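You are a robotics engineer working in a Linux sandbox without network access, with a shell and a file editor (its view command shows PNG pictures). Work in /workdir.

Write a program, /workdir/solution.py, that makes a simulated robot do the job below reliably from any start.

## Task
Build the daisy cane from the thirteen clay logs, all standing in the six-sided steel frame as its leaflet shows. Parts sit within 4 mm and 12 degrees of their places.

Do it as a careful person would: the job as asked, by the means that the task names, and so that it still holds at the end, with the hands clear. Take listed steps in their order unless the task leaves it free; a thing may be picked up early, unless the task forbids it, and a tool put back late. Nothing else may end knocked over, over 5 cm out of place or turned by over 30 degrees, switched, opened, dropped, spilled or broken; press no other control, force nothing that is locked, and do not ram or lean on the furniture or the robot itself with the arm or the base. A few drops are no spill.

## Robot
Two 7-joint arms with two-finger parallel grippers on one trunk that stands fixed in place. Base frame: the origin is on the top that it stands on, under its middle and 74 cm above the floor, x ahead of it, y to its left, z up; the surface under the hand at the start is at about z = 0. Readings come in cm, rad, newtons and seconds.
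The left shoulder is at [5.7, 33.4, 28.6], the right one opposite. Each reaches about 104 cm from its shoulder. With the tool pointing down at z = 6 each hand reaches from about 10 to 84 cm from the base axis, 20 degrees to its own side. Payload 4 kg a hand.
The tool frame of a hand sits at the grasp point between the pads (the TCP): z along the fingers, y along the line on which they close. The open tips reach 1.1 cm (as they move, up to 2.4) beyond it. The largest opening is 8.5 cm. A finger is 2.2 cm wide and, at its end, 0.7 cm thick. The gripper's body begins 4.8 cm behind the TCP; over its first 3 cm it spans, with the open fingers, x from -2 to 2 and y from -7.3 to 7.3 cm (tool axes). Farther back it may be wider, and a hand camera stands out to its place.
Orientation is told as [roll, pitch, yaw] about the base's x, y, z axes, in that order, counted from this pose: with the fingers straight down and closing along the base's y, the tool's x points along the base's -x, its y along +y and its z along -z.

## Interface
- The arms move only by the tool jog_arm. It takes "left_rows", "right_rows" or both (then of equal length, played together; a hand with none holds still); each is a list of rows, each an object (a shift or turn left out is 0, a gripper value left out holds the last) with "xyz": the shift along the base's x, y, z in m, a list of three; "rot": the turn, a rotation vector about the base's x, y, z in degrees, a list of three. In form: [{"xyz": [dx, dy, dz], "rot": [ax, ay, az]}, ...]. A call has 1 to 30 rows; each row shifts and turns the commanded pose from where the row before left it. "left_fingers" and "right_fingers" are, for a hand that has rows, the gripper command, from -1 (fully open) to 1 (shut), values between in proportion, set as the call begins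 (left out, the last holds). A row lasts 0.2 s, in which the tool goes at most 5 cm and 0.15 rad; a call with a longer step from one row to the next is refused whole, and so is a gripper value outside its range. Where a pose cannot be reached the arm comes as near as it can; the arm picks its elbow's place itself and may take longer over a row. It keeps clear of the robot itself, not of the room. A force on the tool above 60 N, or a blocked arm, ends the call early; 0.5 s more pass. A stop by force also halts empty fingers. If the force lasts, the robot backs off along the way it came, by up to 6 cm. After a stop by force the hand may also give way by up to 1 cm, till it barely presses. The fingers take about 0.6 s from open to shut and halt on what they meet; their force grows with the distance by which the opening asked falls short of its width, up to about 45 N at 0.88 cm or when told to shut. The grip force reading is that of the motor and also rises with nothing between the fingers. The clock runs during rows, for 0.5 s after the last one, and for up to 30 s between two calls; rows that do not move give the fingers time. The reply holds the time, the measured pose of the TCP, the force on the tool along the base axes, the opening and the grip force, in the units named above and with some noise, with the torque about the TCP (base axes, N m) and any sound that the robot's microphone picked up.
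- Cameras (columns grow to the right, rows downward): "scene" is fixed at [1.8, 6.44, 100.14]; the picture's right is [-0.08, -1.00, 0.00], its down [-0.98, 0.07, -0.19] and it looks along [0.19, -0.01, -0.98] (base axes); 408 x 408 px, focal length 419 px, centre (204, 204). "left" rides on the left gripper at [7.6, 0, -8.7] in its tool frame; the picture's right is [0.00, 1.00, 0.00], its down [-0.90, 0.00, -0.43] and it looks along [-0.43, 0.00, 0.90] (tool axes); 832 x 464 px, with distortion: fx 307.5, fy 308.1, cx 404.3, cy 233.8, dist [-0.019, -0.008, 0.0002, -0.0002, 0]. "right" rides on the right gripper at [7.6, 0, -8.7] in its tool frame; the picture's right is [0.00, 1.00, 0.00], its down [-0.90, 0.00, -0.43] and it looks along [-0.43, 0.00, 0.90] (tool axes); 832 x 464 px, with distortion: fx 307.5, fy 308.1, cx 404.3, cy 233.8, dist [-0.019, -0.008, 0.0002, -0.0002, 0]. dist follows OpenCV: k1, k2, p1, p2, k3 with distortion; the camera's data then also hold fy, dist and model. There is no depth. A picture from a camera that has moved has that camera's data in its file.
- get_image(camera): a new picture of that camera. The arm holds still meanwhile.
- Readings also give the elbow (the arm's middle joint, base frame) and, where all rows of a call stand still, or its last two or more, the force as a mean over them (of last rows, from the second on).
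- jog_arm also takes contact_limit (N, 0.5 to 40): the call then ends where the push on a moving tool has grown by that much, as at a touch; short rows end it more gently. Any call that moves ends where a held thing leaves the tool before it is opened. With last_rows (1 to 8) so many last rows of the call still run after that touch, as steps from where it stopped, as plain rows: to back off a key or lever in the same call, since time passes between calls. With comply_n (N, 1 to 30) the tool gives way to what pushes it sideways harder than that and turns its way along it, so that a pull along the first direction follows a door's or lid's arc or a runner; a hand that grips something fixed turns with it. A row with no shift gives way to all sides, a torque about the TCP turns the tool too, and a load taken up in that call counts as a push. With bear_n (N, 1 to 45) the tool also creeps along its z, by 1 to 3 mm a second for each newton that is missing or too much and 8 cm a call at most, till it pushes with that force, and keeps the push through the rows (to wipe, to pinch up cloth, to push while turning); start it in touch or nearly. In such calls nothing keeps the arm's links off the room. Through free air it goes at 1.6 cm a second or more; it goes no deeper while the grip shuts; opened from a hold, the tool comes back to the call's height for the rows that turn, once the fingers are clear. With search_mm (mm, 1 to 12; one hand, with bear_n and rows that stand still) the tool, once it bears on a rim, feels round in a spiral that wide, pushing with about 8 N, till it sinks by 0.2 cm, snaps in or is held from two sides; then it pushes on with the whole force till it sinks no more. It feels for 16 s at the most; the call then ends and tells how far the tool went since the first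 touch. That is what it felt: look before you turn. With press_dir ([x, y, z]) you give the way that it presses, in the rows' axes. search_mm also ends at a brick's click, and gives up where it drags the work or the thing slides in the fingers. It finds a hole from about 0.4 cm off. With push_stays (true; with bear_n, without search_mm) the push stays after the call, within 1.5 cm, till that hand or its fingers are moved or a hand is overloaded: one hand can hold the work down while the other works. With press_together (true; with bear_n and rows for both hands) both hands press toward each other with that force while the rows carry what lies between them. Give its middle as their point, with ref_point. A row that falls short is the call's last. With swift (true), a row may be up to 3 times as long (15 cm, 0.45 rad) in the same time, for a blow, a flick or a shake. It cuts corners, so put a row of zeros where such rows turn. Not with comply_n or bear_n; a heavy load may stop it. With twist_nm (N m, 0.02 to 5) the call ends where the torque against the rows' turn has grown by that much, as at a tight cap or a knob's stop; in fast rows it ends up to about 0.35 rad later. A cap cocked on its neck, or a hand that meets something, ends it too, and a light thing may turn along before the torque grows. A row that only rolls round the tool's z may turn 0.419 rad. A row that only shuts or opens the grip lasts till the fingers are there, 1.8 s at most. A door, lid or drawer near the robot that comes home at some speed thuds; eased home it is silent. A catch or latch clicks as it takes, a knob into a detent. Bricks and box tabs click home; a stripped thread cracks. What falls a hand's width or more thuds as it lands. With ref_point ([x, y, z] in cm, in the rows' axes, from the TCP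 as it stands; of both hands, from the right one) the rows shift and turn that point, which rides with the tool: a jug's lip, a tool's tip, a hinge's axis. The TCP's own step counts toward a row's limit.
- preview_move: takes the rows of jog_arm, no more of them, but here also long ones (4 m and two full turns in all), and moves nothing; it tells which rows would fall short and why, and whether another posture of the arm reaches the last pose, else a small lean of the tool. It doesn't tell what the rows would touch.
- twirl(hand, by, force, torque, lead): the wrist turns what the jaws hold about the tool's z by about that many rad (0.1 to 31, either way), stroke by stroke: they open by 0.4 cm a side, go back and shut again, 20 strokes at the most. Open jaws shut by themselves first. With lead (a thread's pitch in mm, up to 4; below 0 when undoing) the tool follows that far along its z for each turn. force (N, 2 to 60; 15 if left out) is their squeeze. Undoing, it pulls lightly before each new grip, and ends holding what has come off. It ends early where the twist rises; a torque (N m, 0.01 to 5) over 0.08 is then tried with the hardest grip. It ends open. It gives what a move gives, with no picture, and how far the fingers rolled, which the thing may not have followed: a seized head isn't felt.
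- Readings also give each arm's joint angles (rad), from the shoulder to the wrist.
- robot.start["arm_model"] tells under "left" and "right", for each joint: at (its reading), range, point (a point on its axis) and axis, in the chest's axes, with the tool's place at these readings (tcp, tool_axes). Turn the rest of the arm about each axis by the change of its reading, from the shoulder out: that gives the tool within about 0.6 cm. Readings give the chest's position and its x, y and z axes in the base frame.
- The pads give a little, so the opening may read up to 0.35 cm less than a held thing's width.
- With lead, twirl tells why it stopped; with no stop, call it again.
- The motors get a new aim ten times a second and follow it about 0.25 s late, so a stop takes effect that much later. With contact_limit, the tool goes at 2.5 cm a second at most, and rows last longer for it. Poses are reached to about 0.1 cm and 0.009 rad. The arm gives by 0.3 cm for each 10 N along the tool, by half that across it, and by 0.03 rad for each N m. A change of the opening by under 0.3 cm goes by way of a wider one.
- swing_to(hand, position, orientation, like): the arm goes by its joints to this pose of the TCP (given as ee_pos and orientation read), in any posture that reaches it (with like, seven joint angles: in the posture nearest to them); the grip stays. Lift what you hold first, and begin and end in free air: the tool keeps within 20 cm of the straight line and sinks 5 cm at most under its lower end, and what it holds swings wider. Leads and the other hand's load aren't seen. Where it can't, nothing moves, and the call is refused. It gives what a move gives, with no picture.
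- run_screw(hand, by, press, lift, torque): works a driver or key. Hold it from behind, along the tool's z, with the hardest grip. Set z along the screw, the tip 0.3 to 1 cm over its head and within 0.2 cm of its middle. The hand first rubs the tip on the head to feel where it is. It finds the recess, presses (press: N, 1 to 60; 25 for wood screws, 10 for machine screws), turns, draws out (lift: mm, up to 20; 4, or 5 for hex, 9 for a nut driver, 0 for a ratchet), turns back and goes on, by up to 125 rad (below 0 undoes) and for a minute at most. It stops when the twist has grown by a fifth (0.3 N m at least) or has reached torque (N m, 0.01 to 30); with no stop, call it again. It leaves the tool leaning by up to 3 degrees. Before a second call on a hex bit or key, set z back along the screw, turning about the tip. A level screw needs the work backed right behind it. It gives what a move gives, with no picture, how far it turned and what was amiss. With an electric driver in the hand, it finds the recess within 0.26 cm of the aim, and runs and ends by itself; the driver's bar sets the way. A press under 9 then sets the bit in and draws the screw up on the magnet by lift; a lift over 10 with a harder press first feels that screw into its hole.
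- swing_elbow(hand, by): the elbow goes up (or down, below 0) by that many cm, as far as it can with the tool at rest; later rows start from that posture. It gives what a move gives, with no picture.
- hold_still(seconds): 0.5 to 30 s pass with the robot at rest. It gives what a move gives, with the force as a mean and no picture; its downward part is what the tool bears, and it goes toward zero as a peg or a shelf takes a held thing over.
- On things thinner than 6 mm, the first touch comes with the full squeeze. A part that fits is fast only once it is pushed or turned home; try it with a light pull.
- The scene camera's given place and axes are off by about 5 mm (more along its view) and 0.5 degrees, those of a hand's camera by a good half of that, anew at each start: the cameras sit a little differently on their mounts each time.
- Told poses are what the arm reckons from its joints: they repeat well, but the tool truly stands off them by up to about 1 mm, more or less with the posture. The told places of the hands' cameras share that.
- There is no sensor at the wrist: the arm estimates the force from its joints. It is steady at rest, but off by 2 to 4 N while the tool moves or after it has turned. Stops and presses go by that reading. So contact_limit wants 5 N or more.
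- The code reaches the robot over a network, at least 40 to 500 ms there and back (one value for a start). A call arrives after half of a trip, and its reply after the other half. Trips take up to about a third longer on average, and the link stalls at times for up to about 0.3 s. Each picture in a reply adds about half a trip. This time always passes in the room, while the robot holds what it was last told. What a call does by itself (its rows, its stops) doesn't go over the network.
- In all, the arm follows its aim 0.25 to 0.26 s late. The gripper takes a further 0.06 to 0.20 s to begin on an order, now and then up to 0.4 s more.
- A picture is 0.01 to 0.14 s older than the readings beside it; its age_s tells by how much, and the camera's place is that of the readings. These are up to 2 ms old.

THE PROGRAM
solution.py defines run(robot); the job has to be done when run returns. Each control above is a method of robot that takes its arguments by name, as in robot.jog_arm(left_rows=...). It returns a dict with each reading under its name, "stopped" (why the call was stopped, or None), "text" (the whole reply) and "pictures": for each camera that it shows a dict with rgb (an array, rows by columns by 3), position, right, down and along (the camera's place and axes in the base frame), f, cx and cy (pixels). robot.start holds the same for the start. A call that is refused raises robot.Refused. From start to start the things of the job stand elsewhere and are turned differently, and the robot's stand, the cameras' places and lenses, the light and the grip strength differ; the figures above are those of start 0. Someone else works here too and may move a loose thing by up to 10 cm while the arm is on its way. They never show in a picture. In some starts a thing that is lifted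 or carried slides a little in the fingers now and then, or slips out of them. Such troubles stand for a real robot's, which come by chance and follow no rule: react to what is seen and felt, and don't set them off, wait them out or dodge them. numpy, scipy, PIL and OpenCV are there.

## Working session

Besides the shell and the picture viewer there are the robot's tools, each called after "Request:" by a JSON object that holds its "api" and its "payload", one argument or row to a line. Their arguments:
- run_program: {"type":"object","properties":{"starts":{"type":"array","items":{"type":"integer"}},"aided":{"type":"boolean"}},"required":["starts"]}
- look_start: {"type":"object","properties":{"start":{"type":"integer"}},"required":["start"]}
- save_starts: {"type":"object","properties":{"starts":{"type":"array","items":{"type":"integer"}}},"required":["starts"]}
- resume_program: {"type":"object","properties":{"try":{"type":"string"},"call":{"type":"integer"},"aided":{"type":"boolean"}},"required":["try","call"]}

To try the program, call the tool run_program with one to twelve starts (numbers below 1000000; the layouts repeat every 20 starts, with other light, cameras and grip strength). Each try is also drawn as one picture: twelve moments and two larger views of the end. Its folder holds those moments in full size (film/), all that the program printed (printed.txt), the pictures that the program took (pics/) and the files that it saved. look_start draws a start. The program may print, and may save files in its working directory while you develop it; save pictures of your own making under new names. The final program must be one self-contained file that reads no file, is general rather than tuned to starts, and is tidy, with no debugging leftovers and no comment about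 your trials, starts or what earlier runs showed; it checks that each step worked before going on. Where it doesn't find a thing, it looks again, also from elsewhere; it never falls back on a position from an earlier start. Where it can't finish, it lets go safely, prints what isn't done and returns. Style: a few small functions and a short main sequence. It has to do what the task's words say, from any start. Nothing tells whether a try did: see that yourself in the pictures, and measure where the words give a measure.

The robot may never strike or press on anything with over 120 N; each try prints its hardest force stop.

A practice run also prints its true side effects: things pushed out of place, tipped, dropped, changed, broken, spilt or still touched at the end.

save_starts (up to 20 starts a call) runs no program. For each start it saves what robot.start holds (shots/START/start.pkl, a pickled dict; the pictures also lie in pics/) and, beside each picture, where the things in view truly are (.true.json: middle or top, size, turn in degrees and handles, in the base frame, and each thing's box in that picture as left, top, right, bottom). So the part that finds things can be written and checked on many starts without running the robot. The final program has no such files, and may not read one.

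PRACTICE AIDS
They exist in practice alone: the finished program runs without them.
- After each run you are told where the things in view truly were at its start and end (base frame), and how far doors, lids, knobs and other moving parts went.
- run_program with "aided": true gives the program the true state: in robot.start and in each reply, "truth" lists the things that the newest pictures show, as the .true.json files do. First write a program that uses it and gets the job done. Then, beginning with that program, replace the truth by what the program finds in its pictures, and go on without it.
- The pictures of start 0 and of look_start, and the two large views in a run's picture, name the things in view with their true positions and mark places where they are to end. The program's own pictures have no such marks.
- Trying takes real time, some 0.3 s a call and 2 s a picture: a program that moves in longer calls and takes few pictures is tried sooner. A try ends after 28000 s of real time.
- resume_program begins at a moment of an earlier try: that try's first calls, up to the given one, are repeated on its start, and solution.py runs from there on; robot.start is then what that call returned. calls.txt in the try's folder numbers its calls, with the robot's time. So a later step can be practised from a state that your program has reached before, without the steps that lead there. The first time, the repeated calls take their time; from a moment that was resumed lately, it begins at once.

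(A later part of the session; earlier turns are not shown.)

```bash
cd /workdir; ls; ls dev; cat dev/sol.py
```

```text
__pycache__
calls.jsonl
dev
log.txt
pics
runs
shots
solution.py
start0
a.png
aided1.py
aided2.py
aided3.py
b.png
base.py
c.png
cal.pkl
cam.py
cl.py
clean.py
dip.py
ed.py
elb.py
fake.py
fs.py
head2.py
hook.py
ins.py
kin.py
lg.sh
mk.sh
mounts.pkl
over.py
p1.py
post.py
pv.py
rel.py
res.sh
scenes.png
slots.py
sol.py
sol_016.py
sum.sh
t.py
t1.py
t2.py
t3.py
t4.py
t5.py
t6.py
t7.py
tr.py
true.pkl
u1.py
v.py
vis0.py
wrap.py
x1.py
x2.py
"""Builds the daisy cane: thirteen clay logs, stood in the steel frame in the leaflet's order.

Lengths are in cm, angles in degrees and poses are 4 x 4 matrices. A log's axes lie in its middle,
with z along the log and x toward a petal's tip. A hand's axes lie in its TCP; unturned, the
fingers point down and close along y, and the camera is on the -x side.
"""
from collections import Counter, namedtuple
from itertools import product

import cv2
import numpy as np
from numpy.linalg import inv, norm
from scipy.spatial.transform import Rotation


# ---------------------------------------------------------------- geometry

def pose(x=0., y=0., z=0., yaw=0., pitch=0., roll=0.):
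    matrix = np.eye(4)
    matrix[:3, :3] = Rotation.from_euler('xyz', [roll, pitch, yaw], degrees=True).as_matrix()
    matrix[:3, 3] = x, y, z
    return matrix


def carry(matrix, points):
    return np.asarray(points) @ matrix[:3, :3].T + matrix[:3, 3]


def heading(vector):
    return np.degrees(np.arctan2(vector[1], vector[0]))


def wrap(angle, period=360):
    return (angle + period / 2) % period - period / 2


def level(angles):
    """Level unit vectors."""
    angles = np.radians(angles)
    return np.stack([np.cos(angles), np.sin(angles), 0 * angles], -1)


def distance(spot, points):
    """The level distance to the nearest of the points."""
    return norm(points[..., :2] - spot[:2], axis=-1).min()


def rim(faces, z, bevel=0.1):
    """Three rings on the bevelled top of a prism with faces (normal, distance, next corner's radius)."""
    points = []
    for (a, near, radius), (b, far, _) in zip(faces, faces[1:] + faces[:1]):
        corner = np.linalg.solve(level([a, b])[:, :2], [near - radius, far - radius])
        arc = level(a + np.linspace(0, (b - a) % 360, 5))
        points.append([[*corner, z - bevel * down] + (radius - bevel * inset) * arc
                       for down, inset in ((0, 1), (.3, .3), (1, 0))])
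    return np.hstack(points)


def hexagon(distance, radius=0.1):
    return [(normal, distance, radius) for normal in range(0, 360, 60)]


# ---------------------------------------------------------------- the parts and the leaflet

HALF = 1.8  # half a log's length
FLOOR = 0.9  # height of the frame's floor
PLATE = np.vstack(rim(hexagon(5.38), FLOOR, 0.07))
FULL_FRAME = np.vstack([rim(hexagon(5.6), 0)[2], rim(hexagon(5.6), FLOOR)[2], rim(hexagon(4.3, 2), 4.7)[2]])
PETAL = [(0, 1.38, .4), (60, 1.01, .3), (120, 1.14, .38), (180, 1.38, .38), (240, 1.14, .3), (300, 1.01, .4)]
RHOMB = [(normal, 0.725, 0.19) for normal in (30, 150, 210, 330)]
VEIN = np.array([(x, y, HALF) for x, y in ((-1.19, .128), (-1.19, -.128), (-.29, .187), (-.29, -.187), (.575, 0))])


class Kind:
    """A kind of log: its shape, and how it is held and brought into the frame.

    It looks the same every period degrees. The hand holds it at one of the turns, with the tips
    depth below its top. It goes down from entry to release, both told from its place.
    """

    def __init__(self, name, faces, period, turns, depth, entry, release):
        self.name, self.period, self.turns, self.depth = name, period, turns, depth
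        self.entry, self.release = entry, release
        rings = rim(faces, HALF)
        self.top, self.body = rings[1], np.vstack([*rings, *rings * [1, 1, -1]])
        self.thickness = np.ptp(self.body @ level(range(0, 180, 30)).T, axis=0).min()
        self.marks = [(VEIN, -1)] if faces is PETAL else []


KINDS = BLACK, WHITE, PINK, YELLOW = (
    Kind('black', RHOMB, 180, (60, 120, 240, 300), 1.5, pose(-1.5, 0, 4.5), pose(z=-.05)),
    Kind('white', PETAL, 360, (90, 270), 1.3, pose(.05, 0, 4.5, 0, 4), pose(.1, 0, .03, 0, 4)),
    Kind('pink', PETAL, 360, (30, 150, 210, 330), 0.95, pose(z=4.5), pose(z=1.07)),
    Kind('yellow', hexagon(.895, .895), 10, range(0, 360, 30), 0.95, pose(z=4.5), pose(z=1.07)))
LEAFLET = ((BLACK, 3.555, (30, -30, -90, -150, 150, 90)), (WHITE, 2.41, (60, -60, 180)),
           (PINK, 2.41, (0, 120, -120)), (YELLOW, 0, (0,)))


class Slot(namedtuple('Slot', 'kind radius angle')):
    def place(self, frame):
        return frame @ pose(yaw=self.angle) @ pose(self.radius, 0, FLOOR + HALF)

    def error(self, frame, log):
        """How far a log is from this place, as a share of the 4 mm and 12 degrees allowed."""
        off = inv(self.place(frame)) @ log
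        return max(norm(off[:3, 3]) / 0.4, abs(wrap(heading(off[:, 0]), self.kind.period)) / 12)


SLOTS = [Slot(kind, radius, angle) for kind, radius, angles in LEAFLET for angle in angles]


# ---------------------------------------------------------------- seeing

class View:
    """A hand camera's picture. tint[name] runs from -1 to 1 and is positive on that colour."""

    def __init__(self, picture, mount):
        self.lens = picture
        told = np.column_stack([picture[key] for key in ('right', 'down', 'along', 'position')])
        self.pose = np.vstack([told, [0, 0, 0, 1]]) @ mount
        rgb = cv2.GaussianBlur(picture['rgb'].astype(np.float32), (0, 0), 0.8) + 2
        lit = rgb[rgb[..., 1] > 0.7 * rgb.mean()]
        blue = lit[:, 2] / lit[:, 0]
        self.rgb = rgb / np.median(lit[blue > 0.93 * np.percentile(blue, 85)], 0)  # the table is 1
        (r, g, b), light = cv2.split(self.rgb), self.rgb.mean(2)
        warm = (r - b) / (r + b)
        pink = np.minimum(((r + b) / 2 - g) / light / 0.32, warm / 0.1) - 1
        yellow = (g - b) / light / 0.5 - 1
        black = np.minimum((0.36 + np.clip(2.5 * warm, 0, 0.2) - light) / 0.25, (0.205 - warm) / 0.04)
        white = np.min([warm / 0.06 - 1, -3 * pink, -3 * yellow, 10 * light - 3.6], 0)
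        self.tint = dict(zip(('black', 'white', 'pink', 'yellow'), np.clip([black, white, pink, yellow], -1, 1)))

    def pixels(self, points, nudge=np.eye(4)):
        ahead = carry(inv(self.pose @ nudge), points)
        q = ahead[..., :2] / ahead[..., 2:]
        r = np.minimum((q * q).sum(-1, keepdims=True), 3)
        k1, k2, p1, p2, k3 = self.lens['dist']
        q = q * (1 + k1 * r + k2 * r ** 2 + k3 * r ** 3 + 2 * q @ [[p2], [p1]]) + r * [p2, p1]
        return q * [self.lens['f'], self.lens['fy']] + [self.lens['cx'] - .5, self.lens['cy'] - .5]

    def points(self, pixels, z):
        """Where the rays through these pixels meet the height z."""
        lens = self.lens
        matrix = np.array([[lens['f'], 0, lens['cx'] - .5], [0, lens['fy'], lens['cy'] - .5], [0, 0, 1]])
        q = cv2.undistortPoints(np.reshape(pixels, (-1, 1, 2)).astype(float), matrix, np.array(lens['dist']))
        rays = np.insert(q[:, 0], 2, 1, axis=1) @ self.pose[:3, :3].T
        return self.pose[:3, 3] + rays * (z - self.pose[2, 3]) / rays[:, 2:]

    def blank(self, points):
        """Takes a convex thing out of the tints."""
        for tint in self.tint.values():
            cv2.fillConvexPoly(tint, cv2.convexHull(np.int32(self.pixels(points) + .5)), -1)

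    def patches(self, name, z, least, most):
        """Patches of a colour and a size (cm2): their outlines, and how much of each borders on bare table."""
        table = cv2.dilate(np.uint8(np.max(list(self.tint.values()), 0) < 0), np.ones((7, 7)))
        mask = cv2.morphologyEx(np.uint8(self.tint[name] > 0), cv2.MORPH_OPEN, np.ones((3, 3)))
        for border in cv2.findContours(mask, cv2.RETR_LIST, cv2.CHAIN_APPROX_NONE)[0]:
            points, bare = self.points(border, z), table[border[:, 0, 1], border[:, 0, 0]].mean()
            if (least < cv2.contourArea(np.float32(points[:, :2]), oriented=True) < most and bare > 0.4
                    and cv2.mean(self.tint[name], cv2.fillPoly(0 * mask, [border], 1))[0] > 0.15):
                yield points, bare

    def cover(self, name, points):
        """The mean tint inside a convex shape."""
        inner = self.pixels(0.7 * points + 0.3 * points.mean(0))
        return cv2.remap(self.tint[name], np.float32([inner]), None, cv2.INTER_LINEAR).mean()


def outline(pixels):
    """Weights that mix the pixels into even samples of their convex outline, and its normals."""
    hull = cv2.convexHull(np.float32(pixels), returnPoints=False)[:, 0]
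    hull = np.append(hull, hull[0])
    sides = np.diff(pixels[hull], axis=0)
    lengths = norm(sides, axis=1) + 1e-9
    steps = np.interp(np.arange(0, lengths.sum() - 1, 2), np.cumsum([0, *lengths]), range(len(hull)))
    side, share, corners = steps.astype(int), steps[:, None] % 1, np.eye(len(pixels))[hull]
    normals = sides[:, ::-1] * [1, -1] / lengths[:, None]
    return corners[side] * (1 - share) + corners[side + 1] * share, normals[side]


def edges(view, tint, samples, normals, reach):
    """How much like an edge each quarter pixel along each normal is; best where the tint falls."""
    along = np.arange(-reach - 1, reach + 1.1, .25)
    grid = np.float32(samples[:, None] + along[:, None] * normals[:, None])
    rgb, tint = (cv2.remap(image, grid, None, cv2.INTER_CUBIC, borderValue=(np.nan,) * 3) for image in (view.rgb, tint))
    step, fall = np.nan_to_num(norm(rgb[:, :-8] - rgb[:, 8:], axis=2)), np.nan_to_num(tint[:, :-8] - tint[:, 8:])
    peak = np.pad((step[:, 1:-1] > step[:, :-2]) & (step[:, 1:-1] >= step[:, 2:]), ((0, 0), (1, 1)))
    strength = peak * np.clip(step / 0.08 - 0.3, 0, 1) * np.clip(0.6 + 2 * fall, 0.3, 1)
    bell = np.exp(-0.5 * (along / (0.6 + reach / 20)) ** 2)
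    return np.minimum(cv2.filter2D(strength, -1, bell[None], borderType=cv2.BORDER_CONSTANT), 1)


def maximise(score, size, spread):
    """Differential evolution, begun with a cloud round zero."""
    random = np.random.default_rng(0)
    cloud = random.normal(size=(3000, size)) * np.linspace(0, 1.5 * spread, 3000)[:, None]
    for _ in range(4 * size):
        best = cloud[np.argsort(-score(cloud))[:40]]
        a, b, c = random.choice(best, (3, 200))
        cloud = np.vstack([best, a + 0.6 * (b - c)])
    return best[0]


def fit(views, name, shapes, start, slack, reaches):
    """Moves convex shapes from the pose start until their outlines lie on the views' edges.

    A shape is its points and the sign of the tint inside it. slack is how far each of a pose's six
    numbers may be off; six more do the same for the camera's mount. Each pass looks for edges within
    its reach (pixels). Gives the pose, the change of the mount and the share of the outlines seen.
    """
    parts = list(product(views, shapes))
    scale = np.diag(np.pad(slack, (0, 12 - len(slack))))[:, np.flatnonzero(slack)]

    def project(x):
        placed, nudge = start @ pose(*scale[:6] @ x), pose(*scale[6:] @ x)
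        return [view.pixels(carry(placed, points), nudge) for view, (points, _) in parts]

    def seen(steps):
        shift = np.clip(steps @ slopes, -reach, reach)
        return profiles[np.arange(len(profiles)), np.int32(4 * (shift + reach) + .5)].sum(-1)

    x = np.zeros(scale.shape[1])
    for reach in reaches:
        profiles, slopes = [], []
        for (view, (_, sign)), pixels, *moved in zip(parts, project(x), *map(project, x + np.eye(len(x)) / 1e3)):
            mix, normals = outline(pixels)
            profiles.append(edges(view, sign * view.tint[name], mix @ pixels, normals, reach))
            slopes.append(1e3 * (mix @ (moved - pixels) * normals).sum(2))
        profiles, slopes = np.vstack(profiles), np.hstack(slopes)
        step = maximise(lambda steps: seen(steps) - ((x + steps) ** 2).sum(1), len(x), reach / reaches[0])
        x = x + step
    return start @ pose(*scale[:6] @ x), pose(*scale[6:] @ x), seen(step) / len(profiles)


def standing(log):
    return log[2, 2] > 0.9


def fit_log(views, kind, log, shapes, axes, slack, reaches, least=(0.3, 0)):
    """Refines a log's pose, with slack along and about these axes.

    None if less of its outline or of its colour is seen than least asks for.
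    """
    shapes = [(carry(inv(axes) @ log, points), sign) for points, sign in shapes + kind.marks * int(standing(log))]
    moved, _, seen = fit(views, kind.name, shapes, axes, slack, reaches)
    cover = min(sign * np.mean([view.cover(kind.name, carry(moved, points)) for view in views])
                for points, sign in shapes if sign)
    note(kind, moved @ inv(axes) @ log, seen, cover)  #DEV
    return moved @ inv(axes) @ log if seen > least[0] and cover > least[1] else None


def resting_poses(kind, spot):
    """The ways in which a log can stand or lie at a spot of the table."""
    upright = [pose(*spot[:2], HALF, yaw) for yaw in range(0, kind.period, 10)]
    return upright + [pose(*spot[:2], (kind.body @ level(down)).max(), yaw, 90) @ pose(yaw=-down)
                      for yaw in range(0, 180, 10) for down in range(0, kind.period, 30)]


def match(view, kind, log, reach=20):
    """Slides a log's picture to where it covers most of its colour; gives that score and pose."""
    middle = view.pixels(log[:3, 3])
    stamp = np.zeros((101, 101), np.float32)
    for points, sign in [(kind.body, 1)] + kind.marks * int(standing(log)):
        corners = np.int32(16 * (view.pixels(carry(log, points)) - middle + 50))
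        cv2.fillConvexPoly(stamp, cv2.convexHull(corners), max(sign, 0), shift=4)
    area = cv2.getRectSubPix(view.tint[kind.name], (101 + 2 * reach,) * 2, tuple(middle))
    _, score, _, corner = cv2.minMaxLoc(cv2.matchTemplate(area, stamp, cv2.TM_CCORR))
    return score, pose(*view.points(middle + corner - reach, log[2, 3])[0] - log[:3, 3]) @ log


def recognise(view, kind, spot, least):
    """The pose of the log at a spot of the table, if at least this share of its outline is seen."""
    _, log = max((match(view, kind, log) for log in resting_poses(kind, spot)), key=lambda found: found[0])
    return fit_log([view], kind, log, [(kind.body, 1)], pose(*log[:3, 3]), [.2, .2, 0, 6], (6, 3), (least, .3))


def spot_frame(view):
    """The rough pose of the frame's six-sided plate, or None."""
    found = []
    for (points, _), yaw in product(view.patches('white', FLOOR, 80, 135), range(-30, 30, 2)):
        out = ((points - points.mean(0)) @ level(yaw + np.arange(0, 360, 60)).T).max(1)
        found.append((out.std(), *points.mean(0)[:2], 0, yaw))
    say('frame', np.round(min(found), 2) if found else None)  #DEV
    return pose(*min(found)[1:]) if found and min(found)[0] < 0.5 else None


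Sighting = namedtuple('Sighting', 'kind spot outline bare')


def sightings(view, frame):
    """What may be logs on the clear part of the table, the likeliest and nearest to the frame first."""
    view.blank(carry(frame, FULL_FRAME))
    seen = [Sighting(kind, points.mean(0), points + [0, 0, HALF], bare)
            for kind in KINDS for points, bare in view.patches(kind.name, HALF, 1.2, 25)]
< truncated lines 356-472 >
...l, control, **arguments):
        """Makes a call and tells whether the hand got to the goal."""
        try:
            self.reply = control(**arguments)
        except self.robot.Refused:
            return False
        off = self.pose() - goal
        there = not self.reply['stopped'] and norm(off[:, 3]) < 0.5 and norm(off[:, :3]) < 0.06
        if not there: say('short', (self.pose() - goal)[:3, 3].round(2))  #DEV
        self.aim = goal if there else self.pose()
        return there

    def swing(self, goal):
        return self.arrive(goal, self.robot.swing_to, hand=self.side, position=goal[:3, 3].tolist(),
                           orientation=Rotation.from_matrix(goal[:3, :3]).as_euler('xyz').tolist(),
                           like=np.clip(self.posture(goal), -2.9, 2.9).tolist())

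    def travel(self, goal):
        """Swings to a pose. A hand that leans far dips in a swing, so it goes higher up and upright."""
        if not (leans(self.aim) or leans(goal)):
            return self.swing(goal)
        self.rise(max(0, 15 - self.aim[2, 3]))
        if leans(self.aim) and not self.swing(upright(self.aim)):
            self.jog(upright(self.aim))
        if leans(goal):
            self.swing(upright(goal))
        return self.swing(pose(z=max(0, 15 - goal[2, 3])) @ goal) and self.jog(goal)

    def jog(self, goal, step=3., width=None, **arguments):
        """Goes in a straight line, step cm a row, and sets the opening."""
        shift = (goal - self.aim)[:3, 3]
        turn = Rotation.from_matrix((goal @ inv(self.aim))[:3, :3]).as_rotvec(degrees=True)
        count = int(min(28, max(norm(shift) / step, norm(turn) / 8))) + 1
        row = {'xyz': (shift / count / 100).tolist(), 'rot': (turn / count).tolist()}
        arguments[self.side + '_rows'] = [row] * count + [{}]
        if width is not None:
            arguments[self.side + '_fingers'] = float(np.clip(1 - width / 4.25, -1, 1))
        return self.arrive(goal, self.robot.jog_arm, **arguments)

    def rise(self, height, **arguments):
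        return self.jog(pose(z=height) @ self.aim, **arguments)

    def settle(self, goal, **arguments):
        """Jogs to a pose and takes out what the arm falls short by."""
        there = self.jog(goal, **arguments)
        for _ in range(3):
            short = (goal - self.pose())[:3, 3]
            if there and norm(short[:2]) > 0.035:
                there = self.jog(pose(*0.8 * short) @ self.aim)
        return there

    def lower(self, goal, step=0.3):
        """Goes down gently until the goal or a touch; gives the height left."""
        self.jog(pose(*(goal - self.pose())[:3, 3]) @ self.aim, step, contact_limit=6)
        return (self.pose() - goal)[2, 3]

    def pinch(self, width):
        """Squeezes a log of this width; the second call completes it if the log has rolled."""
        if not self.jog(self.aim, width=width - 0.5):
            self.jog(self.aim, width=width - 0.5)
        return self.holds()

    def let_go(self):
        self.jog(self.aim, width=self.read('grip_width') + 0.5)
        self.rise(3, step=1)
        self.rise(4, width=8.5)

    def look(self):
        self.jog(self.aim)
        return View(self.robot.get_image(camera=self.side)['pictures'][self.side], self.mount)

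    def park(self):
        return self.swing(pose(60, 33 * self.sign, 59, 180, 50))


# ---------------------------------------------------------------- the job

class Bench:
    """The two arms, of which one works while the other is parked, and what they have seen."""

    def __init__(self, robot):
        self.arms = [Arm(robot, 'right'), Arm(robot, 'left')]
        self.arm = None
        self.placed, self.around, self.misses, self.tries = {}, [], [], Counter()

    def clear_hands(self):
        for arm in self.arms:
            arm.rise(max(0, 40 - arm.aim[2, 3]))
        for arm in sorted(self.arms, key=lambda arm: -abs(arm.aim[1, 3])):
            arm.park()

    def use(self, arm):
        if arm is not self.arm:
            if self.arm:
                self.arm.travel(READY)
                self.arm.park()
            self.arm = arm
            arm.swing(READY)
        return arm

    def look_from(self, *hands):
        """A view from the first pose that the working arm, or else the other, gets to; or None."""
        for arm, hand in product(sorted(self.arms, key=lambda arm: arm is not self.arm), hands):
            if self.use(arm).travel(hand):
                return arm.look()

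    def measure_frame(self, arm):
        """Finds the frame, and from views all round it its exact pose and the camera's mount."""
        self.use(arm)
        for view in (arm.look() for lookout in lookouts(arm, 31, 0) if arm.swing(lookout)):
            rough = spot_frame(view)
            if rough is None:
                continue
            ahead = pose(*rough[:3, 3], heading(rough[:3, 3] - arm.shoulder))
            stations = ((20, 0, 4), (100, 0, 0), (180, -20, -1), (260, 0, 0), (340, 0, 4))
            views = [view] + [arm.look() for yaw, tilt, out in stations
                              if arm.swing(ahead @ pose(yaw=yaw) @ pose(out, 0, 10, 0, tilt))]
            slack = [1, 1, 0, 3, 0, 0] + [.3] * 6
            frame, mount, seen = fit(views, 'white', [(PLATE, 1)], rough, slack, (30, 12, 4, 3))
            say('CAL', arm.side, frame[:2, 3].round(2), heading(frame[:, 0]).round(1), mount[:3, 3].round(2), round(seen, 2)); keep(arm.side, (frame, mount))  #DEV
            if len(views) > 4 and seen > 0.5:
                arm.frame, arm.mount = frame, mount
                return
        raise Unfinished('the frame was not found')

    def inspect(self):
        """Looks which logs stand in the frame, and where."""
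        arm, self.placed = self.arm, {}
        above = pose(*arm.frame[:3, 3], heading(arm.aim[:, 0]))
        views = [arm.look() for side in (-3, 3) if arm.travel(above @ pose(3.6, side, 10.5))]
        if not views:
            raise Unfinished('the hand does not get over the frame')
        for slot in SLOTS:
            place, slack = slot.place(arm.frame), [.15, .15, .04, 6] if slot.kind is BLACK else [.3, .3, .3, 10]
            log = fit_log(views, slot.kind, place, [(slot.kind.top, 1)], place, slack, (20, 5, 3), (.3, .35))
            if log is not None:
                self.placed[slot] = log
        report(self)  #DEV

    def open_slots(self, allowed=1.):
        return [slot for slot in SLOTS
                if slot not in self.placed or slot.error(self.arm.frame, self.placed[slot]) > allowed]

    def next_slot(self):
        """The first empty place, or one before it whose log stands askew and can still be put right."""
        enclosed = any(slot.kind is not BLACK for slot in self.placed)
        for slot in self.open_slots(0.5 if enclosed else 0.7):
            if slot not in self.placed or self.tries[slot] < 8 and not (slot.kind is BLACK and enclosed):
                return slot

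    def examine(self, kind, spot, least):
        """Looks closely at a spot; gives the pose of the log there and points on what is near it, or None."""
        frame = self.arm.frame
        inward = heading(frame[:3, 3] - spot)
        view = self.look_from(*(hover(*(spot + short * level(inward))[:2], 24, inward) for short in (0, 4, 8)))
        close = sorted(sightings(view, frame), key=lambda seen: norm(seen.spot - spot)) if view else []
        self.around += close
        for target in [seen.spot for seen in close if seen.kind is kind and norm(seen.spot - spot) < 4]:
            log = recognise(view, kind, target, least)
            if log is not None:
                return log, [carry(frame, FULL_FRAME)] + [s.outline for s in close if norm(s.spot - target) > 2.2]

    def find(self, kind):
        """Searches the table for a log: first for one that is plainly seen, then for a partly hidden one."""
        for least, lookout in product((0.6, 0.3), lookouts(self.arm, *self.arm.frame[:2, 3])):
            survey = self.look_from(lookout)
            self.around = sightings(survey, self.arm.frame) if survey else []
            for spot in [seen.spot for seen in self.around if seen.kind is kind][:4]:
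                if found := self.examine(kind, spot, least):
                    return found
        raise Unfinished(f'no {kind.name} log was found')

    def reach_over(self, kind, log, clutter):
        """Brings a hand over a log in the best way that an arm can; gives that grip, or None."""
        def cost(way):
            arm, grip = way
            detour = (0, 3 + 2 * grip.width, 13)[grip.regrips] + (arm is not self.arm)
            missed = sum(norm(grip.hand - hand) < 1 for hand in self.misses)
            return effort(arm, grip.hand, grip.width, np.vstack([COLUMNS, *clutter])) + detour + 8 * missed

        grips = [*end_grips(kind, log), *([] if standing(log) else middle_grips(kind, log))]
        for arm, grip in sorted(product(self.arms, grips), key=cost)[:20]:
            say('  way', arm.side, grip.regrips, round(cost((arm, grip)), 1), angles(grip.hand), round(grip.width, 2))  #DEV
            if self.use(arm).travel(pose(z=8) @ grip.hand):
                if arm.settle(pose(z=2.7) @ grip.hand, width=grip.width + 1):
                    return grip
                arm.rise(6)

    def pick(self, kind, log, clutter):
        """Picks a log up, after a last look at it; gives the grip, or None if it isn't held."""
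        say('PICK', kind.name, log[:3, 3].round(1), angles(log))  #DEV
        grip = self.reach_over(kind, log, clutter)
        if grip is None:
            raise Unfinished(f'a {kind.name} log is out of reach')
        arm = self.arm
        now = fit_log([arm.look()], kind, log, [(kind.body, 1)], pose(*log[:3, 3]), [.2, .2, 0, 3], (14, 5, 3))
        if now is not None:
            if arm.lower(pose(*(now - log)[:3, 3]) @ grip.hand, 0.5) < 0.4 and arm.pinch(grip.width if standing(log) else kind.thickness):
                show('grip', arm, kind)  #DEV
                arm.rise(7.5, step=2)
                show('lift', arm, kind)  #DEV
                if arm.holds():
                    return grip
        say('MISSED', now is not None)  #DEV
        self.misses.append(grip.hand)
        arm.let_go()

    def insert(self, slot, grip):
        """Lowers the held log into its place, allowing for how it now sits in the fingers."""
        arm, kind, hold = self.arm, slot.kind, grip.hold
        if kind is BLACK and hold[0, 0] > 0:
            hold = pose(yaw=180) @ hold  # this way round the camera sees it against the bare floor
        if not arm.travel(pose(z=2.5) @ slot.place(arm.frame) @ kind.entry @ hold):
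            return
        for nudge in ((0, 0), (0, 0), (.1, 0), (0, .1), (-.1, 0), (0, -.1)):
            place = slot.place(arm.frame) @ pose(*nudge)
            arm.jog(place @ kind.entry @ hold)
            view, hand = arm.look(), arm.pose()
            log = fit_log([view], kind, hand @ inv(hold), [(kind.body, 1)] + [(kind.top, 0)] * (kind is BLACK),
                          hand @ pose(z=-2), [.12, .1, .3, 1, 5, .3], (24, 8, 3))
            hold = hold if log is None else inv(log) @ hand
            show('over', arm, kind, inv(hold))  #DEV
            if not (arm.holds() and arm.settle(place @ kind.entry @ hold)):
                break
            if arm.lower(place @ kind.release @ hold) < 0.45 or not arm.holds():
                show('down', arm, kind)  #DEV
                return arm.let_go()
            say('STUCK'); arm.look()  #DEV
            arm.rise((place @ kind.entry @ hold - arm.aim)[2, 3], step=1)
        arm.rise(2.5)

    def stand_aside(self, grip):
        """Sets the held log down on a free spot near the frame, or else where it came from."""
        arm, hold = self.arm, grip.hold
        clutter = np.vstack([COLUMNS, carry(arm.frame, FULL_FRAME)] + [seen.outline[::3] for seen in self.around])

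        def cost(log):
            room = min(distance(log[:, 3], clutter), distance(log[:, 3], COLUMNS) - 8)
            return effort(arm, log @ hold, grip.width + 2, clutter) + 3 * max(0, 5 - room) + norm((log - arm.aim)[:2, 3]) / 15

        spots = [arm.frame @ pose(yaw=bearing) @ pose(radius, 0, HALF, yaw)
                 for bearing in range(60, 301, 20) for radius in (11, 14, 17) for yaw in range(0, 360, 30)]
        for log in sorted(spots, key=cost)[:20]:
            say('  ASIDE', log[:3, 3].round(1), round(cost(log), 1), angles(log @ hold))  #DEV
            if arm.travel(pose(z=8) @ log @ hold) and arm.holds():
                if arm.rise(-5) and arm.lower(log @ hold) < 1:
                    show('aside', arm, None)  #DEV
                    return
                arm.jog(pose(z=8) @ log @ hold)
            if not arm.holds():
                return
        arm.travel(pose(z=8) @ grip.hand)
        arm.lower(pose(z=(grip.hand - arm.aim)[2, 3]) @ arm.aim)

    def straighten(self, slot):
        """Presses the shut fingertips on a log that stands askew, and so seats, turns and slides it."""
        arm, place, log = self.arm, slot.place(self.arm.frame), self.placed[slot]
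        log = pose(*log[:2, 3], place[2, 3], heading(log[:, 0]))
        hand = log @ pose(-0.1, 0, HALF + TIP)
        if arm.travel(pose(z=5) @ hand) and arm.settle(pose(z=1.5) @ hand, width=0):
            arm.lower(pose(z=-0.1) @ hand)
            arm.rise(-0.15)
            arm.jog(place @ inv(log) @ arm.aim, step=0.1)
        arm.rise(1)

    def fill(self, slot):
        """One try at a place. A log that lies, or is held awkwardly, is first stood up beside the frame."""
        self.tries[slot] += 1
        say('*', SLOTS.index(slot), slot.kind.name, 'AGAIN' * (slot in self.placed))  #DEV
        if slot not in self.placed:
            grip = self.pick(slot.kind, *self.find(slot.kind))
        elif slot.kind is BLACK:
            others = [carry(log, BLACK.top) for other, log in self.placed.items() if other != slot]
            grip = self.pick(BLACK, self.placed[slot], others)
        else:
            grip = self.straighten(slot)
        if grip and not grip.regrips:
            self.insert(slot, grip)
        if grip and self.arm.holds():
            self.stand_aside(grip)
        if self.arm.read('grip_width') < 8:
            self.arm.let_go()


def run(robot):
    bench = Bench(robot)
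    try:
        bench.clear_hands()
        for arm in bench.arms:
            bench.measure_frame(arm)
        while slot := bench.next_slot():
            if bench.tries[slot] > 9:
                raise Unfinished(f'a {slot.kind.name} log does not go into its place')
            bench.fill(slot)
            bench.inspect()
    except Unfinished as reason:
        print(f'Stopped: {reason}.')
    bench.clear_hands()
    missing = [f'{slot.kind.name} log at {slot.angle} degrees' for slot in bench.open_slots()]
    print('Not in place: ' + ', '.join(missing) if missing else 'The cane is built.')
```

```bash
cd /workdir; for f in mk.sh sum.sh lg.sh cl.py res.sh hook.py wrap.py ed.py; do echo "== $f"; cat dev/$f; done; ls runs | tail -30
```

```text
== mk.sh
#!/bin/sh
# dev build (with logging) or, with "final", the clean file
cd /workdir
if [ "$1" = final ]; then grep -v '#DEV$' dev/sol.py > solution.py; else cat dev/sol.py dev/wrap.py > solution.py; fi
grep -v '#DEV$' dev/sol.py > dev/clean.py
python3 -m py_compile solution.py
== sum.sh
#!/bin/sh
cd /workdir/runs
for d in $1_*; do echo "== $d $(grep placed $d/log.txt | tail -1 | cut -d' ' -f5-)"; grep -E 'STUCK|DROP|MISSED|ASIDE|AGAIN|REFUSED|STRAY|PRESS' $d/log.txt | sed -E 's/ STOP//; s/\* [0-9]+ [a-z]+//' | awk '{printf "%s%s ",$2,$1} END{if(NR)print ""}' | cut -c1-400; done
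== lg.sh
#!/bin/sh
# lg.sh run from to
awk -v a=$2 -v b=$3 '{n=substr($1,2)+0} n>=a && n<=b' /workdir/runs/$1/log.txt | sed -e 's/array(//g; s/np.float64//g; s/  */ /g; s/stopped in row//; s/the force on the tool changed/F/; s/[(),]//g' | tr -d "'" | cut -c1-190
== cl.py
"cl.py run from to: hand poses and joints"
import sys; sys.path.insert(0,'/workdir/dev')
from kin import *
for c in calls('/workdir/runs/'+sys.argv[1]):
    s=c['state']
    if int(sys.argv[2])<=c['n']<=int(sys.argv[3]) and s: print(c['n'],c['side'][0],c['call'][:5],c['stack'][2:4],round(c['t']),np.round(s['ee_pos'],1),np.degrees(s['orientation']).round()[::-1],np.round(s['joint angles'],2),(c['stopped'] or '')[:70])
== res.sh
#!/bin/sh
# res.sh RUN count: dev build that goes on from a moment of that run
cd /workdir; dev/mk.sh
sed "s/'KEEP'/'$(od -An -v -tx1 runs/$1/keep.pkl | tr -d " \n")'/; s/COUNT/$2/" dev/x2.py >> solution.py
== hook.py

_pick = Bench.pick; _rng = None; _dropped = Counter()
def _hook_pick(self, kind, log, clutter):
    "drops logs on the table on purpose"
    global _rng
    _rng = _rng or np.random.default_rng(int(abs(self.arm.frame[0, 3]) * 1e4))
    grip = _pick(self, kind, log, clutter)
    slot, n = max(self.tries.items(), key=lambda s: SLOTS.index(s[0]))
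    if grip and not grip.regrips and n == 1 and _rng.random() < .4:
        arm = self.arm; say('FORCED')
        arm.jog(pose(z=-_rng.uniform(0, 4)) @ arm.aim @ pose(pitch=_rng.choice([-1, 1]) * _rng.uniform(10, 25), roll=_rng.uniform(-15, 15))); arm.jog(arm.aim, width=8.5); arm.jog(pose(z=8) @ grip.hand)
        return None
    return grip
Bench.pick = _hook_pick
== wrap.py


# ---- dev wrapper ----
import json as _json, sys as _sys, time as _time, pickle as _pickle
_LOG = open('log.txt', 'w'); _CALLS = open('calls.jsonl', 'w'); _FITS = open('fits.jsonl', 'w'); _KEEP = {}; _EV = Counter()
def say(*a):
    print(f'[{_Spy.n}]', *a, file=_LOG, flush=True)
    for w in a:
        if isinstance(w, str) and w.strip().isupper() and w not in ('PICK', 'CAL', 'STOP'): _EV[w.strip()] += 1
def keep(k, v): _KEEP[k] = v; _pickle.dump(_KEEP, open('keep.pkl', 'wb'))
def angles(T): return Rotation.from_matrix(T[:3, :3]).as_euler('ZYX', degrees=True).round().astype(int) if abs(T[2, 0]) < .999 else 'lying'
def _near(name, p):
    c = [t for t in _Spy.truth or [] if name in t['name'] and 'log' in t['name']]
    return min(c, key=lambda t: norm(np.array(t['centre']) - p)) if c else None
def note(kind, log, seen, cover):
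    who = _sys._getframe(2).f_code.co_name; t = _near(kind.name, log[:3, 3])
    print(_json.dumps(dict(n=_Spy.n, who=who, kind=kind.name, log=log.tolist(), seen=float(seen), cover=float(cover), true=t)), file=_FITS, flush=True)
    if who != 'inspect': say('    fit', who, round(seen, 2), round(float(cover), 2), t and ((log[:3, 3] - t['centre']).round(2), round(wrap(heading(log[:, 0]) - t['yaw'], kind.period)), t['tilt']))
def show(tag, a, kind, est=None):
    t = _near(kind.name if kind else '', carry(a.pose(), [0, 0, -3]))
    say('   ', tag, a.reply['time_s'], t and (carry(inv(a.pose()), t['centre']).round(2), 'tilt', t['tilt']), 'w', a.read('grip_width'), a.read('gripper_force'),
        *([] if est is None else ['est', est[:3, 3].round(2), np.degrees(est[:2, 2]).round(1)]))
def report(b):
    F = pose(*b.arm.frame[:2, 3].round()); out = []
    for s in SLOTS:
        t = _near(s.kind.name, s.place(F)[:3, 3]); e = t and s.error(F, pose(*t['centre'], t['yaw']))
        there = t and norm(t['centre'] - s.place(F)[:3, 3]) < 1.5
        if s in b.placed or there:
            out.append((f'{s.error(b.arm.frame, b.placed[s]):.1f}' if s in b.placed else '-') + ('' if _Spy.truth is None else f'/{e:.1f}' + '!' * (abs(t['centre'][2] - 2.7) > .15) if there else '/-'))
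    say('  placed', ' '.join(out))
class _Spy:
    n = 0; truth = None
    def __init__(s, robot):
        s._r = robot; s.Refused = robot.Refused; s.start = robot.start; _Spy.truth = robot.start.get('truth')
    def __getattr__(s, name):
        def call(**kw):
            f = _sys._getframe(1); stack = []
            while f and f.f_code.co_name != 'run': stack.append(f.f_code.co_name); f = f.f_back
            try: r = getattr(s._r, name)(**kw)
            except s.Refused as e:
                say('REFUSED', name, stack[2:], {k: np.round(v, 2).tolist() for k, v in kw.items() if k in ('position', 'orientation')}, str(e)[:150]); raise
            _Spy.n += 1; _Spy.truth = r.get('truth')
            side = kw.get('hand') or kw.get('camera') or ('left' if 'left_rows' in kw else 'right')
            rec = dict(n=_Spy.n, call=name, side=side, stack=stack, tag=[w for w in stack if w in ('measure_frame', 'inspect', 'find', 'pick', 'insert', 'stand_aside', 'fill')][:1], t=r.get('time_s'), stopped=r.get('stopped'), heard=r.get('heard'), truth=r.get('truth'),
                       state={k[len(side) + 1:]: v for k, v in r.items() if k.startswith(side + '_')})
            print(_json.dumps(rec, default=lambda o: np.asarray(o).tolist()), file=_CALLS, flush=True)
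            if r.get('stopped') or r.get('heard'): say('STOP', 'DROP' * ('left the tool' in (r.get('stopped') or '')), name, stack[2:], (r.get("stopped") or "")[:60], r.get("heard"), rec['state'].get('ee_pos'))
            return r
        return call
_run = run
def run(robot):
    _run(_Spy(robot)); say('cpu', round(_time.process_time())); print(dict(_EV))
== ed.py
class Ed:
    def __init__(s,f='/workdir/dev/sol.py'): s.f=f; s.s=open(f).read()
    def __call__(s,a,b):
        assert s.s.count(a)==1,(s.s.count(a),a); s.s=s.s.replace(a,b)
    def between(s,a,b,new):
        i=s.s.index(a); j=s.s.index(b,i) if b else len(s.s); s.s=s.s[:i]+new+s.s[j:]
    def __enter__(s): return s
    def __exit__(s,t,*a):
        if t is None: open(s.f,'w').write(s.s)
018_start30
019_start32
019_start33
019_start34
019_start35
019_start36
019_start37
019_start38
019_start39
019_start40
019_start41
019_start42
019_start43
020_start32
021_start44
021_start45
021_start46
021_start47
021_start48
021_start49
021_start50
021_start51
022_start52
022_start53
022_start54
022_start55
022_start56
022_start57
022_start58
022_start59
```

```bash
cd /workdir; grep -n "def sightings" dev/sol.py; sed -n 245,385p dev/sol.py
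```

```text
291:def sightings(view, frame):
    shapes = [(carry(inv(axes) @ log, points), sign) for points, sign in shapes + kind.marks * int(standing(log))]
    moved, _, seen = fit(views, kind.name, shapes, axes, slack, reaches)
    cover = min(sign * np.mean([view.cover(kind.name, carry(moved, points)) for view in views])
                for points, sign in shapes if sign)
    note(kind, moved @ inv(axes) @ log, seen, cover)  #DEV
    return moved @ inv(axes) @ log if seen > least[0] and cover > least[1] else None


def resting_poses(kind, spot):
    """The ways in which a log can stand or lie at a spot of the table."""
    upright = [pose(*spot[:2], HALF, yaw) for yaw in range(0, kind.period, 10)]
    return upright + [pose(*spot[:2], (kind.body @ level(down)).max(), yaw, 90) @ pose(yaw=-down)
                      for yaw in range(0, 180, 10) for down in range(0, kind.period, 30)]


def match(view, kind, log, reach=20):
    """Slides a log's picture to where it covers most of its colour; gives that score and pose."""
    middle = view.pixels(log[:3, 3])
    stamp = np.zeros((101, 101), np.float32)
    for points, sign in [(kind.body, 1)] + kind.marks * int(standing(log)):
        corners = np.int32(16 * (view.pixels(carry(log, points)) - middle + 50))
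        cv2.fillConvexPoly(stamp, cv2.convexHull(corners), max(sign, 0), shift=4)
    area = cv2.getRectSubPix(view.tint[kind.name], (101 + 2 * reach,) * 2, tuple(middle))
    _, score, _, corner = cv2.minMaxLoc(cv2.matchTemplate(area, stamp, cv2.TM_CCORR))
    return score, pose(*view.points(middle + corner - reach, log[2, 3])[0] - log[:3, 3]) @ log


def recognise(view, kind, spot, least):
    """The pose of the log at a spot of the table, if at least this share of its outline is seen."""
    _, log = max((match(view, kind, log) for log in resting_poses(kind, spot)), key=lambda found: found[0])
    return fit_log([view], kind, log, [(kind.body, 1)], pose(*log[:3, 3]), [.2, .2, 0, 6], (6, 3), (least, .3))


def spot_frame(view):
    """The rough pose of the frame's six-sided plate, or None."""
    found = []
    for (points, _), yaw in product(view.patches('white', FLOOR, 80, 135), range(-30, 30, 2)):
        out = ((points - points.mean(0)) @ level(yaw + np.arange(0, 360, 60)).T).max(1)
        found.append((out.std(), *points.mean(0)[:2], 0, yaw))
    say('frame', np.round(min(found), 2) if found else None)  #DEV
    return pose(*min(found)[1:]) if found and min(found)[0] < 0.5 else None


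Sighting = namedtuple('Sighting', 'kind spot outline bare')


def sightings(view, frame):
    """What may be logs on the clear part of the table, the likeliest and nearest to the frame first."""
    view.blank(carry(frame, FULL_FRAME))
    seen = [Sighting(kind, points.mean(0), points + [0, 0, HALF], bare)
            for kind in KINDS for points, bare in view.patches(kind.name, HALF, 1.2, 25)]
    seen = [s for s in seen if outward(frame, s.spot) < 0.95 and distance(s.spot, COLUMNS) > 2.5]
    return sorted(seen, key=lambda s: norm(s.spot - frame[:3, 3]) - 400 * s.bare)


# ---------------------------------------------------------------- planning

TIP = 2.4  # from the TCP to the tips of the nearly shut fingers
WRIST = (0, 0, 31)
UPPER_ARM, FOREARM = 42.1, 31.4
COLUMNS = np.vstack([(x, y, z) + 4.5 * level(range(0, 360, 30))  # the robot's mast and the arms' bases
                     for x, y in ((0, 0), (6, 33), (6, -33)) for z in range(2, 36, 3)])
READY = pose(35, 0, 30, 180)
# The hand's pose, the same told from the log, and how often the log must be set down before it goes in.
Grip = namedtuple('Grip', 'hand hold width regrips')


def hover(x, y, z, yaw, tilt=25):
    """The hand's pose that has its camera look down from this point."""
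    return pose(x, y, z, yaw, tilt) @ pose(7.6, 0, -8.7)


def leans(hand):
    return hand[2, 2] < 0.89


def upright(hand):
    """A pose in free air with the fingers straight down and the wrist over the same spot."""
    return pose(*carry(hand, WRIST)[:2], 18, heading(hand[:, 1]) - 90)


def lookouts(arm, x, y):
    """Poses that between them show the table round a point."""
    return [hover(x + 4, y / 2 + 9 * arm.sign, 48, 0, 22), hover(x + 4, y + 22, 42, -90),
            hover(x + 4, y - 25, 42, 90), hover(x + 10, y, 40, 180), hover(x - 10, y, 36, 0)]


def outward(frame, points):
    """0 in the middle of the clear space round the frame, and 1 at its border."""
    return (abs(points - frame[:3, 3] + [6, 5, 0])[..., :2] / [30, 48]).max()


def end_grips(kind, log):
    """The ways to pinch a log by an end, so that it can be set down standing."""
    depth = kind.depth if standing(log) else 2.1
    for flip, turn, lean in product((0, 180), range(0, 360, 30), (0, 15, -15, 30, -30, 60)):
        across, turned = kind.body @ level(turn + 90), log @ pose(roll=flip)
        tips = turned @ pose(yaw=turn) @ pose(0, (across.max() + across.min()) / 2, HALF - depth, 0, lean)
        if not standing(log):
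            tips[2, 3] = log[2, 3] - kind.thickness / 2 + 0.1 + 1.1 * abs(tips[2, 0])
        if abs(tips[2, 1]) < 0.26 and -35 < heading((tips[2, 2], -tips[2, 0])) < 65:
            hand = tips @ pose(z=TIP)
            yield Grip(hand, inv(turned) @ hand, np.ptp(across), int(lean != 0 or turn not in kind.turns))


def middle_grips(kind, log):
    """The ways to pinch a lying log from above, only to lay it where there is more room."""
    body = carry(log, kind.body)
    for yaw, lean in product(heading(log[:, 2]) + np.arange(0, 360, 90), (0, -30, 30)):
        hand = pose(*log[:2, 3], log[2, 3] - (0 if lean else 0.5), yaw, lean) @ pose(z=TIP)
        hold = inv(pose(*log[:2, 3], body[:, 2].min() + HALF)) @ hand
        yield Grip(hand, hold, np.ptp(body @ hand[:3, 1]), 2)


def effort(arm, hand, width, clutter):
    """How awkward a hand's pose is: near other things, the end of the arm's reach or the clear space's border.

    A straight wrist, or one rolled to its stop, also counts: the elbow wanders there.
    """
    boxes = [(0, 0, 1.1, width / 2 + 1.2, TIP), (0, 0, 1.2, width / 2 + 1.8, 1.7),  # x, z and half sizes
             (0, 5, 2, 6.5, 3), (-6, 10, 4.3, 3, 2.5), (0, 22, 4.7, 4.7, 14.5)]
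    near, wrist = carry(inv(hand), clutter), carry(hand, WRIST)
    gap = min((abs(near - (x, 0, z)) - half).max(1).min() for x, z, *half in boxes)
    stretch = abs(norm(wrist - arm.shoulder) - 48.5)
    out = outward(arm.frame, np.array([wrist, wrist + (0, 8 * arm.sign, 0), carry(hand, (-10, 0, 9))]))
    *_, bend, roll = abs(arm.posture(hand))
    strain = (stretch / 17) ** 8 + 12 * max(0, 0.4 - bend) + 8 * max(0, roll - 2.7)
    return 15 * max(0, 0.4 - gap) + strain + 15 * out ** 12 + out - hand[2, 2]


# ---------------------------------------------------------------- moving

class Unfinished(Exception):
    """The job can't go on."""


class Arm:
    """One arm, with its own reckoning of its camera's mount and of the frame's pose."""

    def __init__(self, robot, side):
        self.robot, self.side, self.sign = robot, side, 1 if side == 'left' else -1
```

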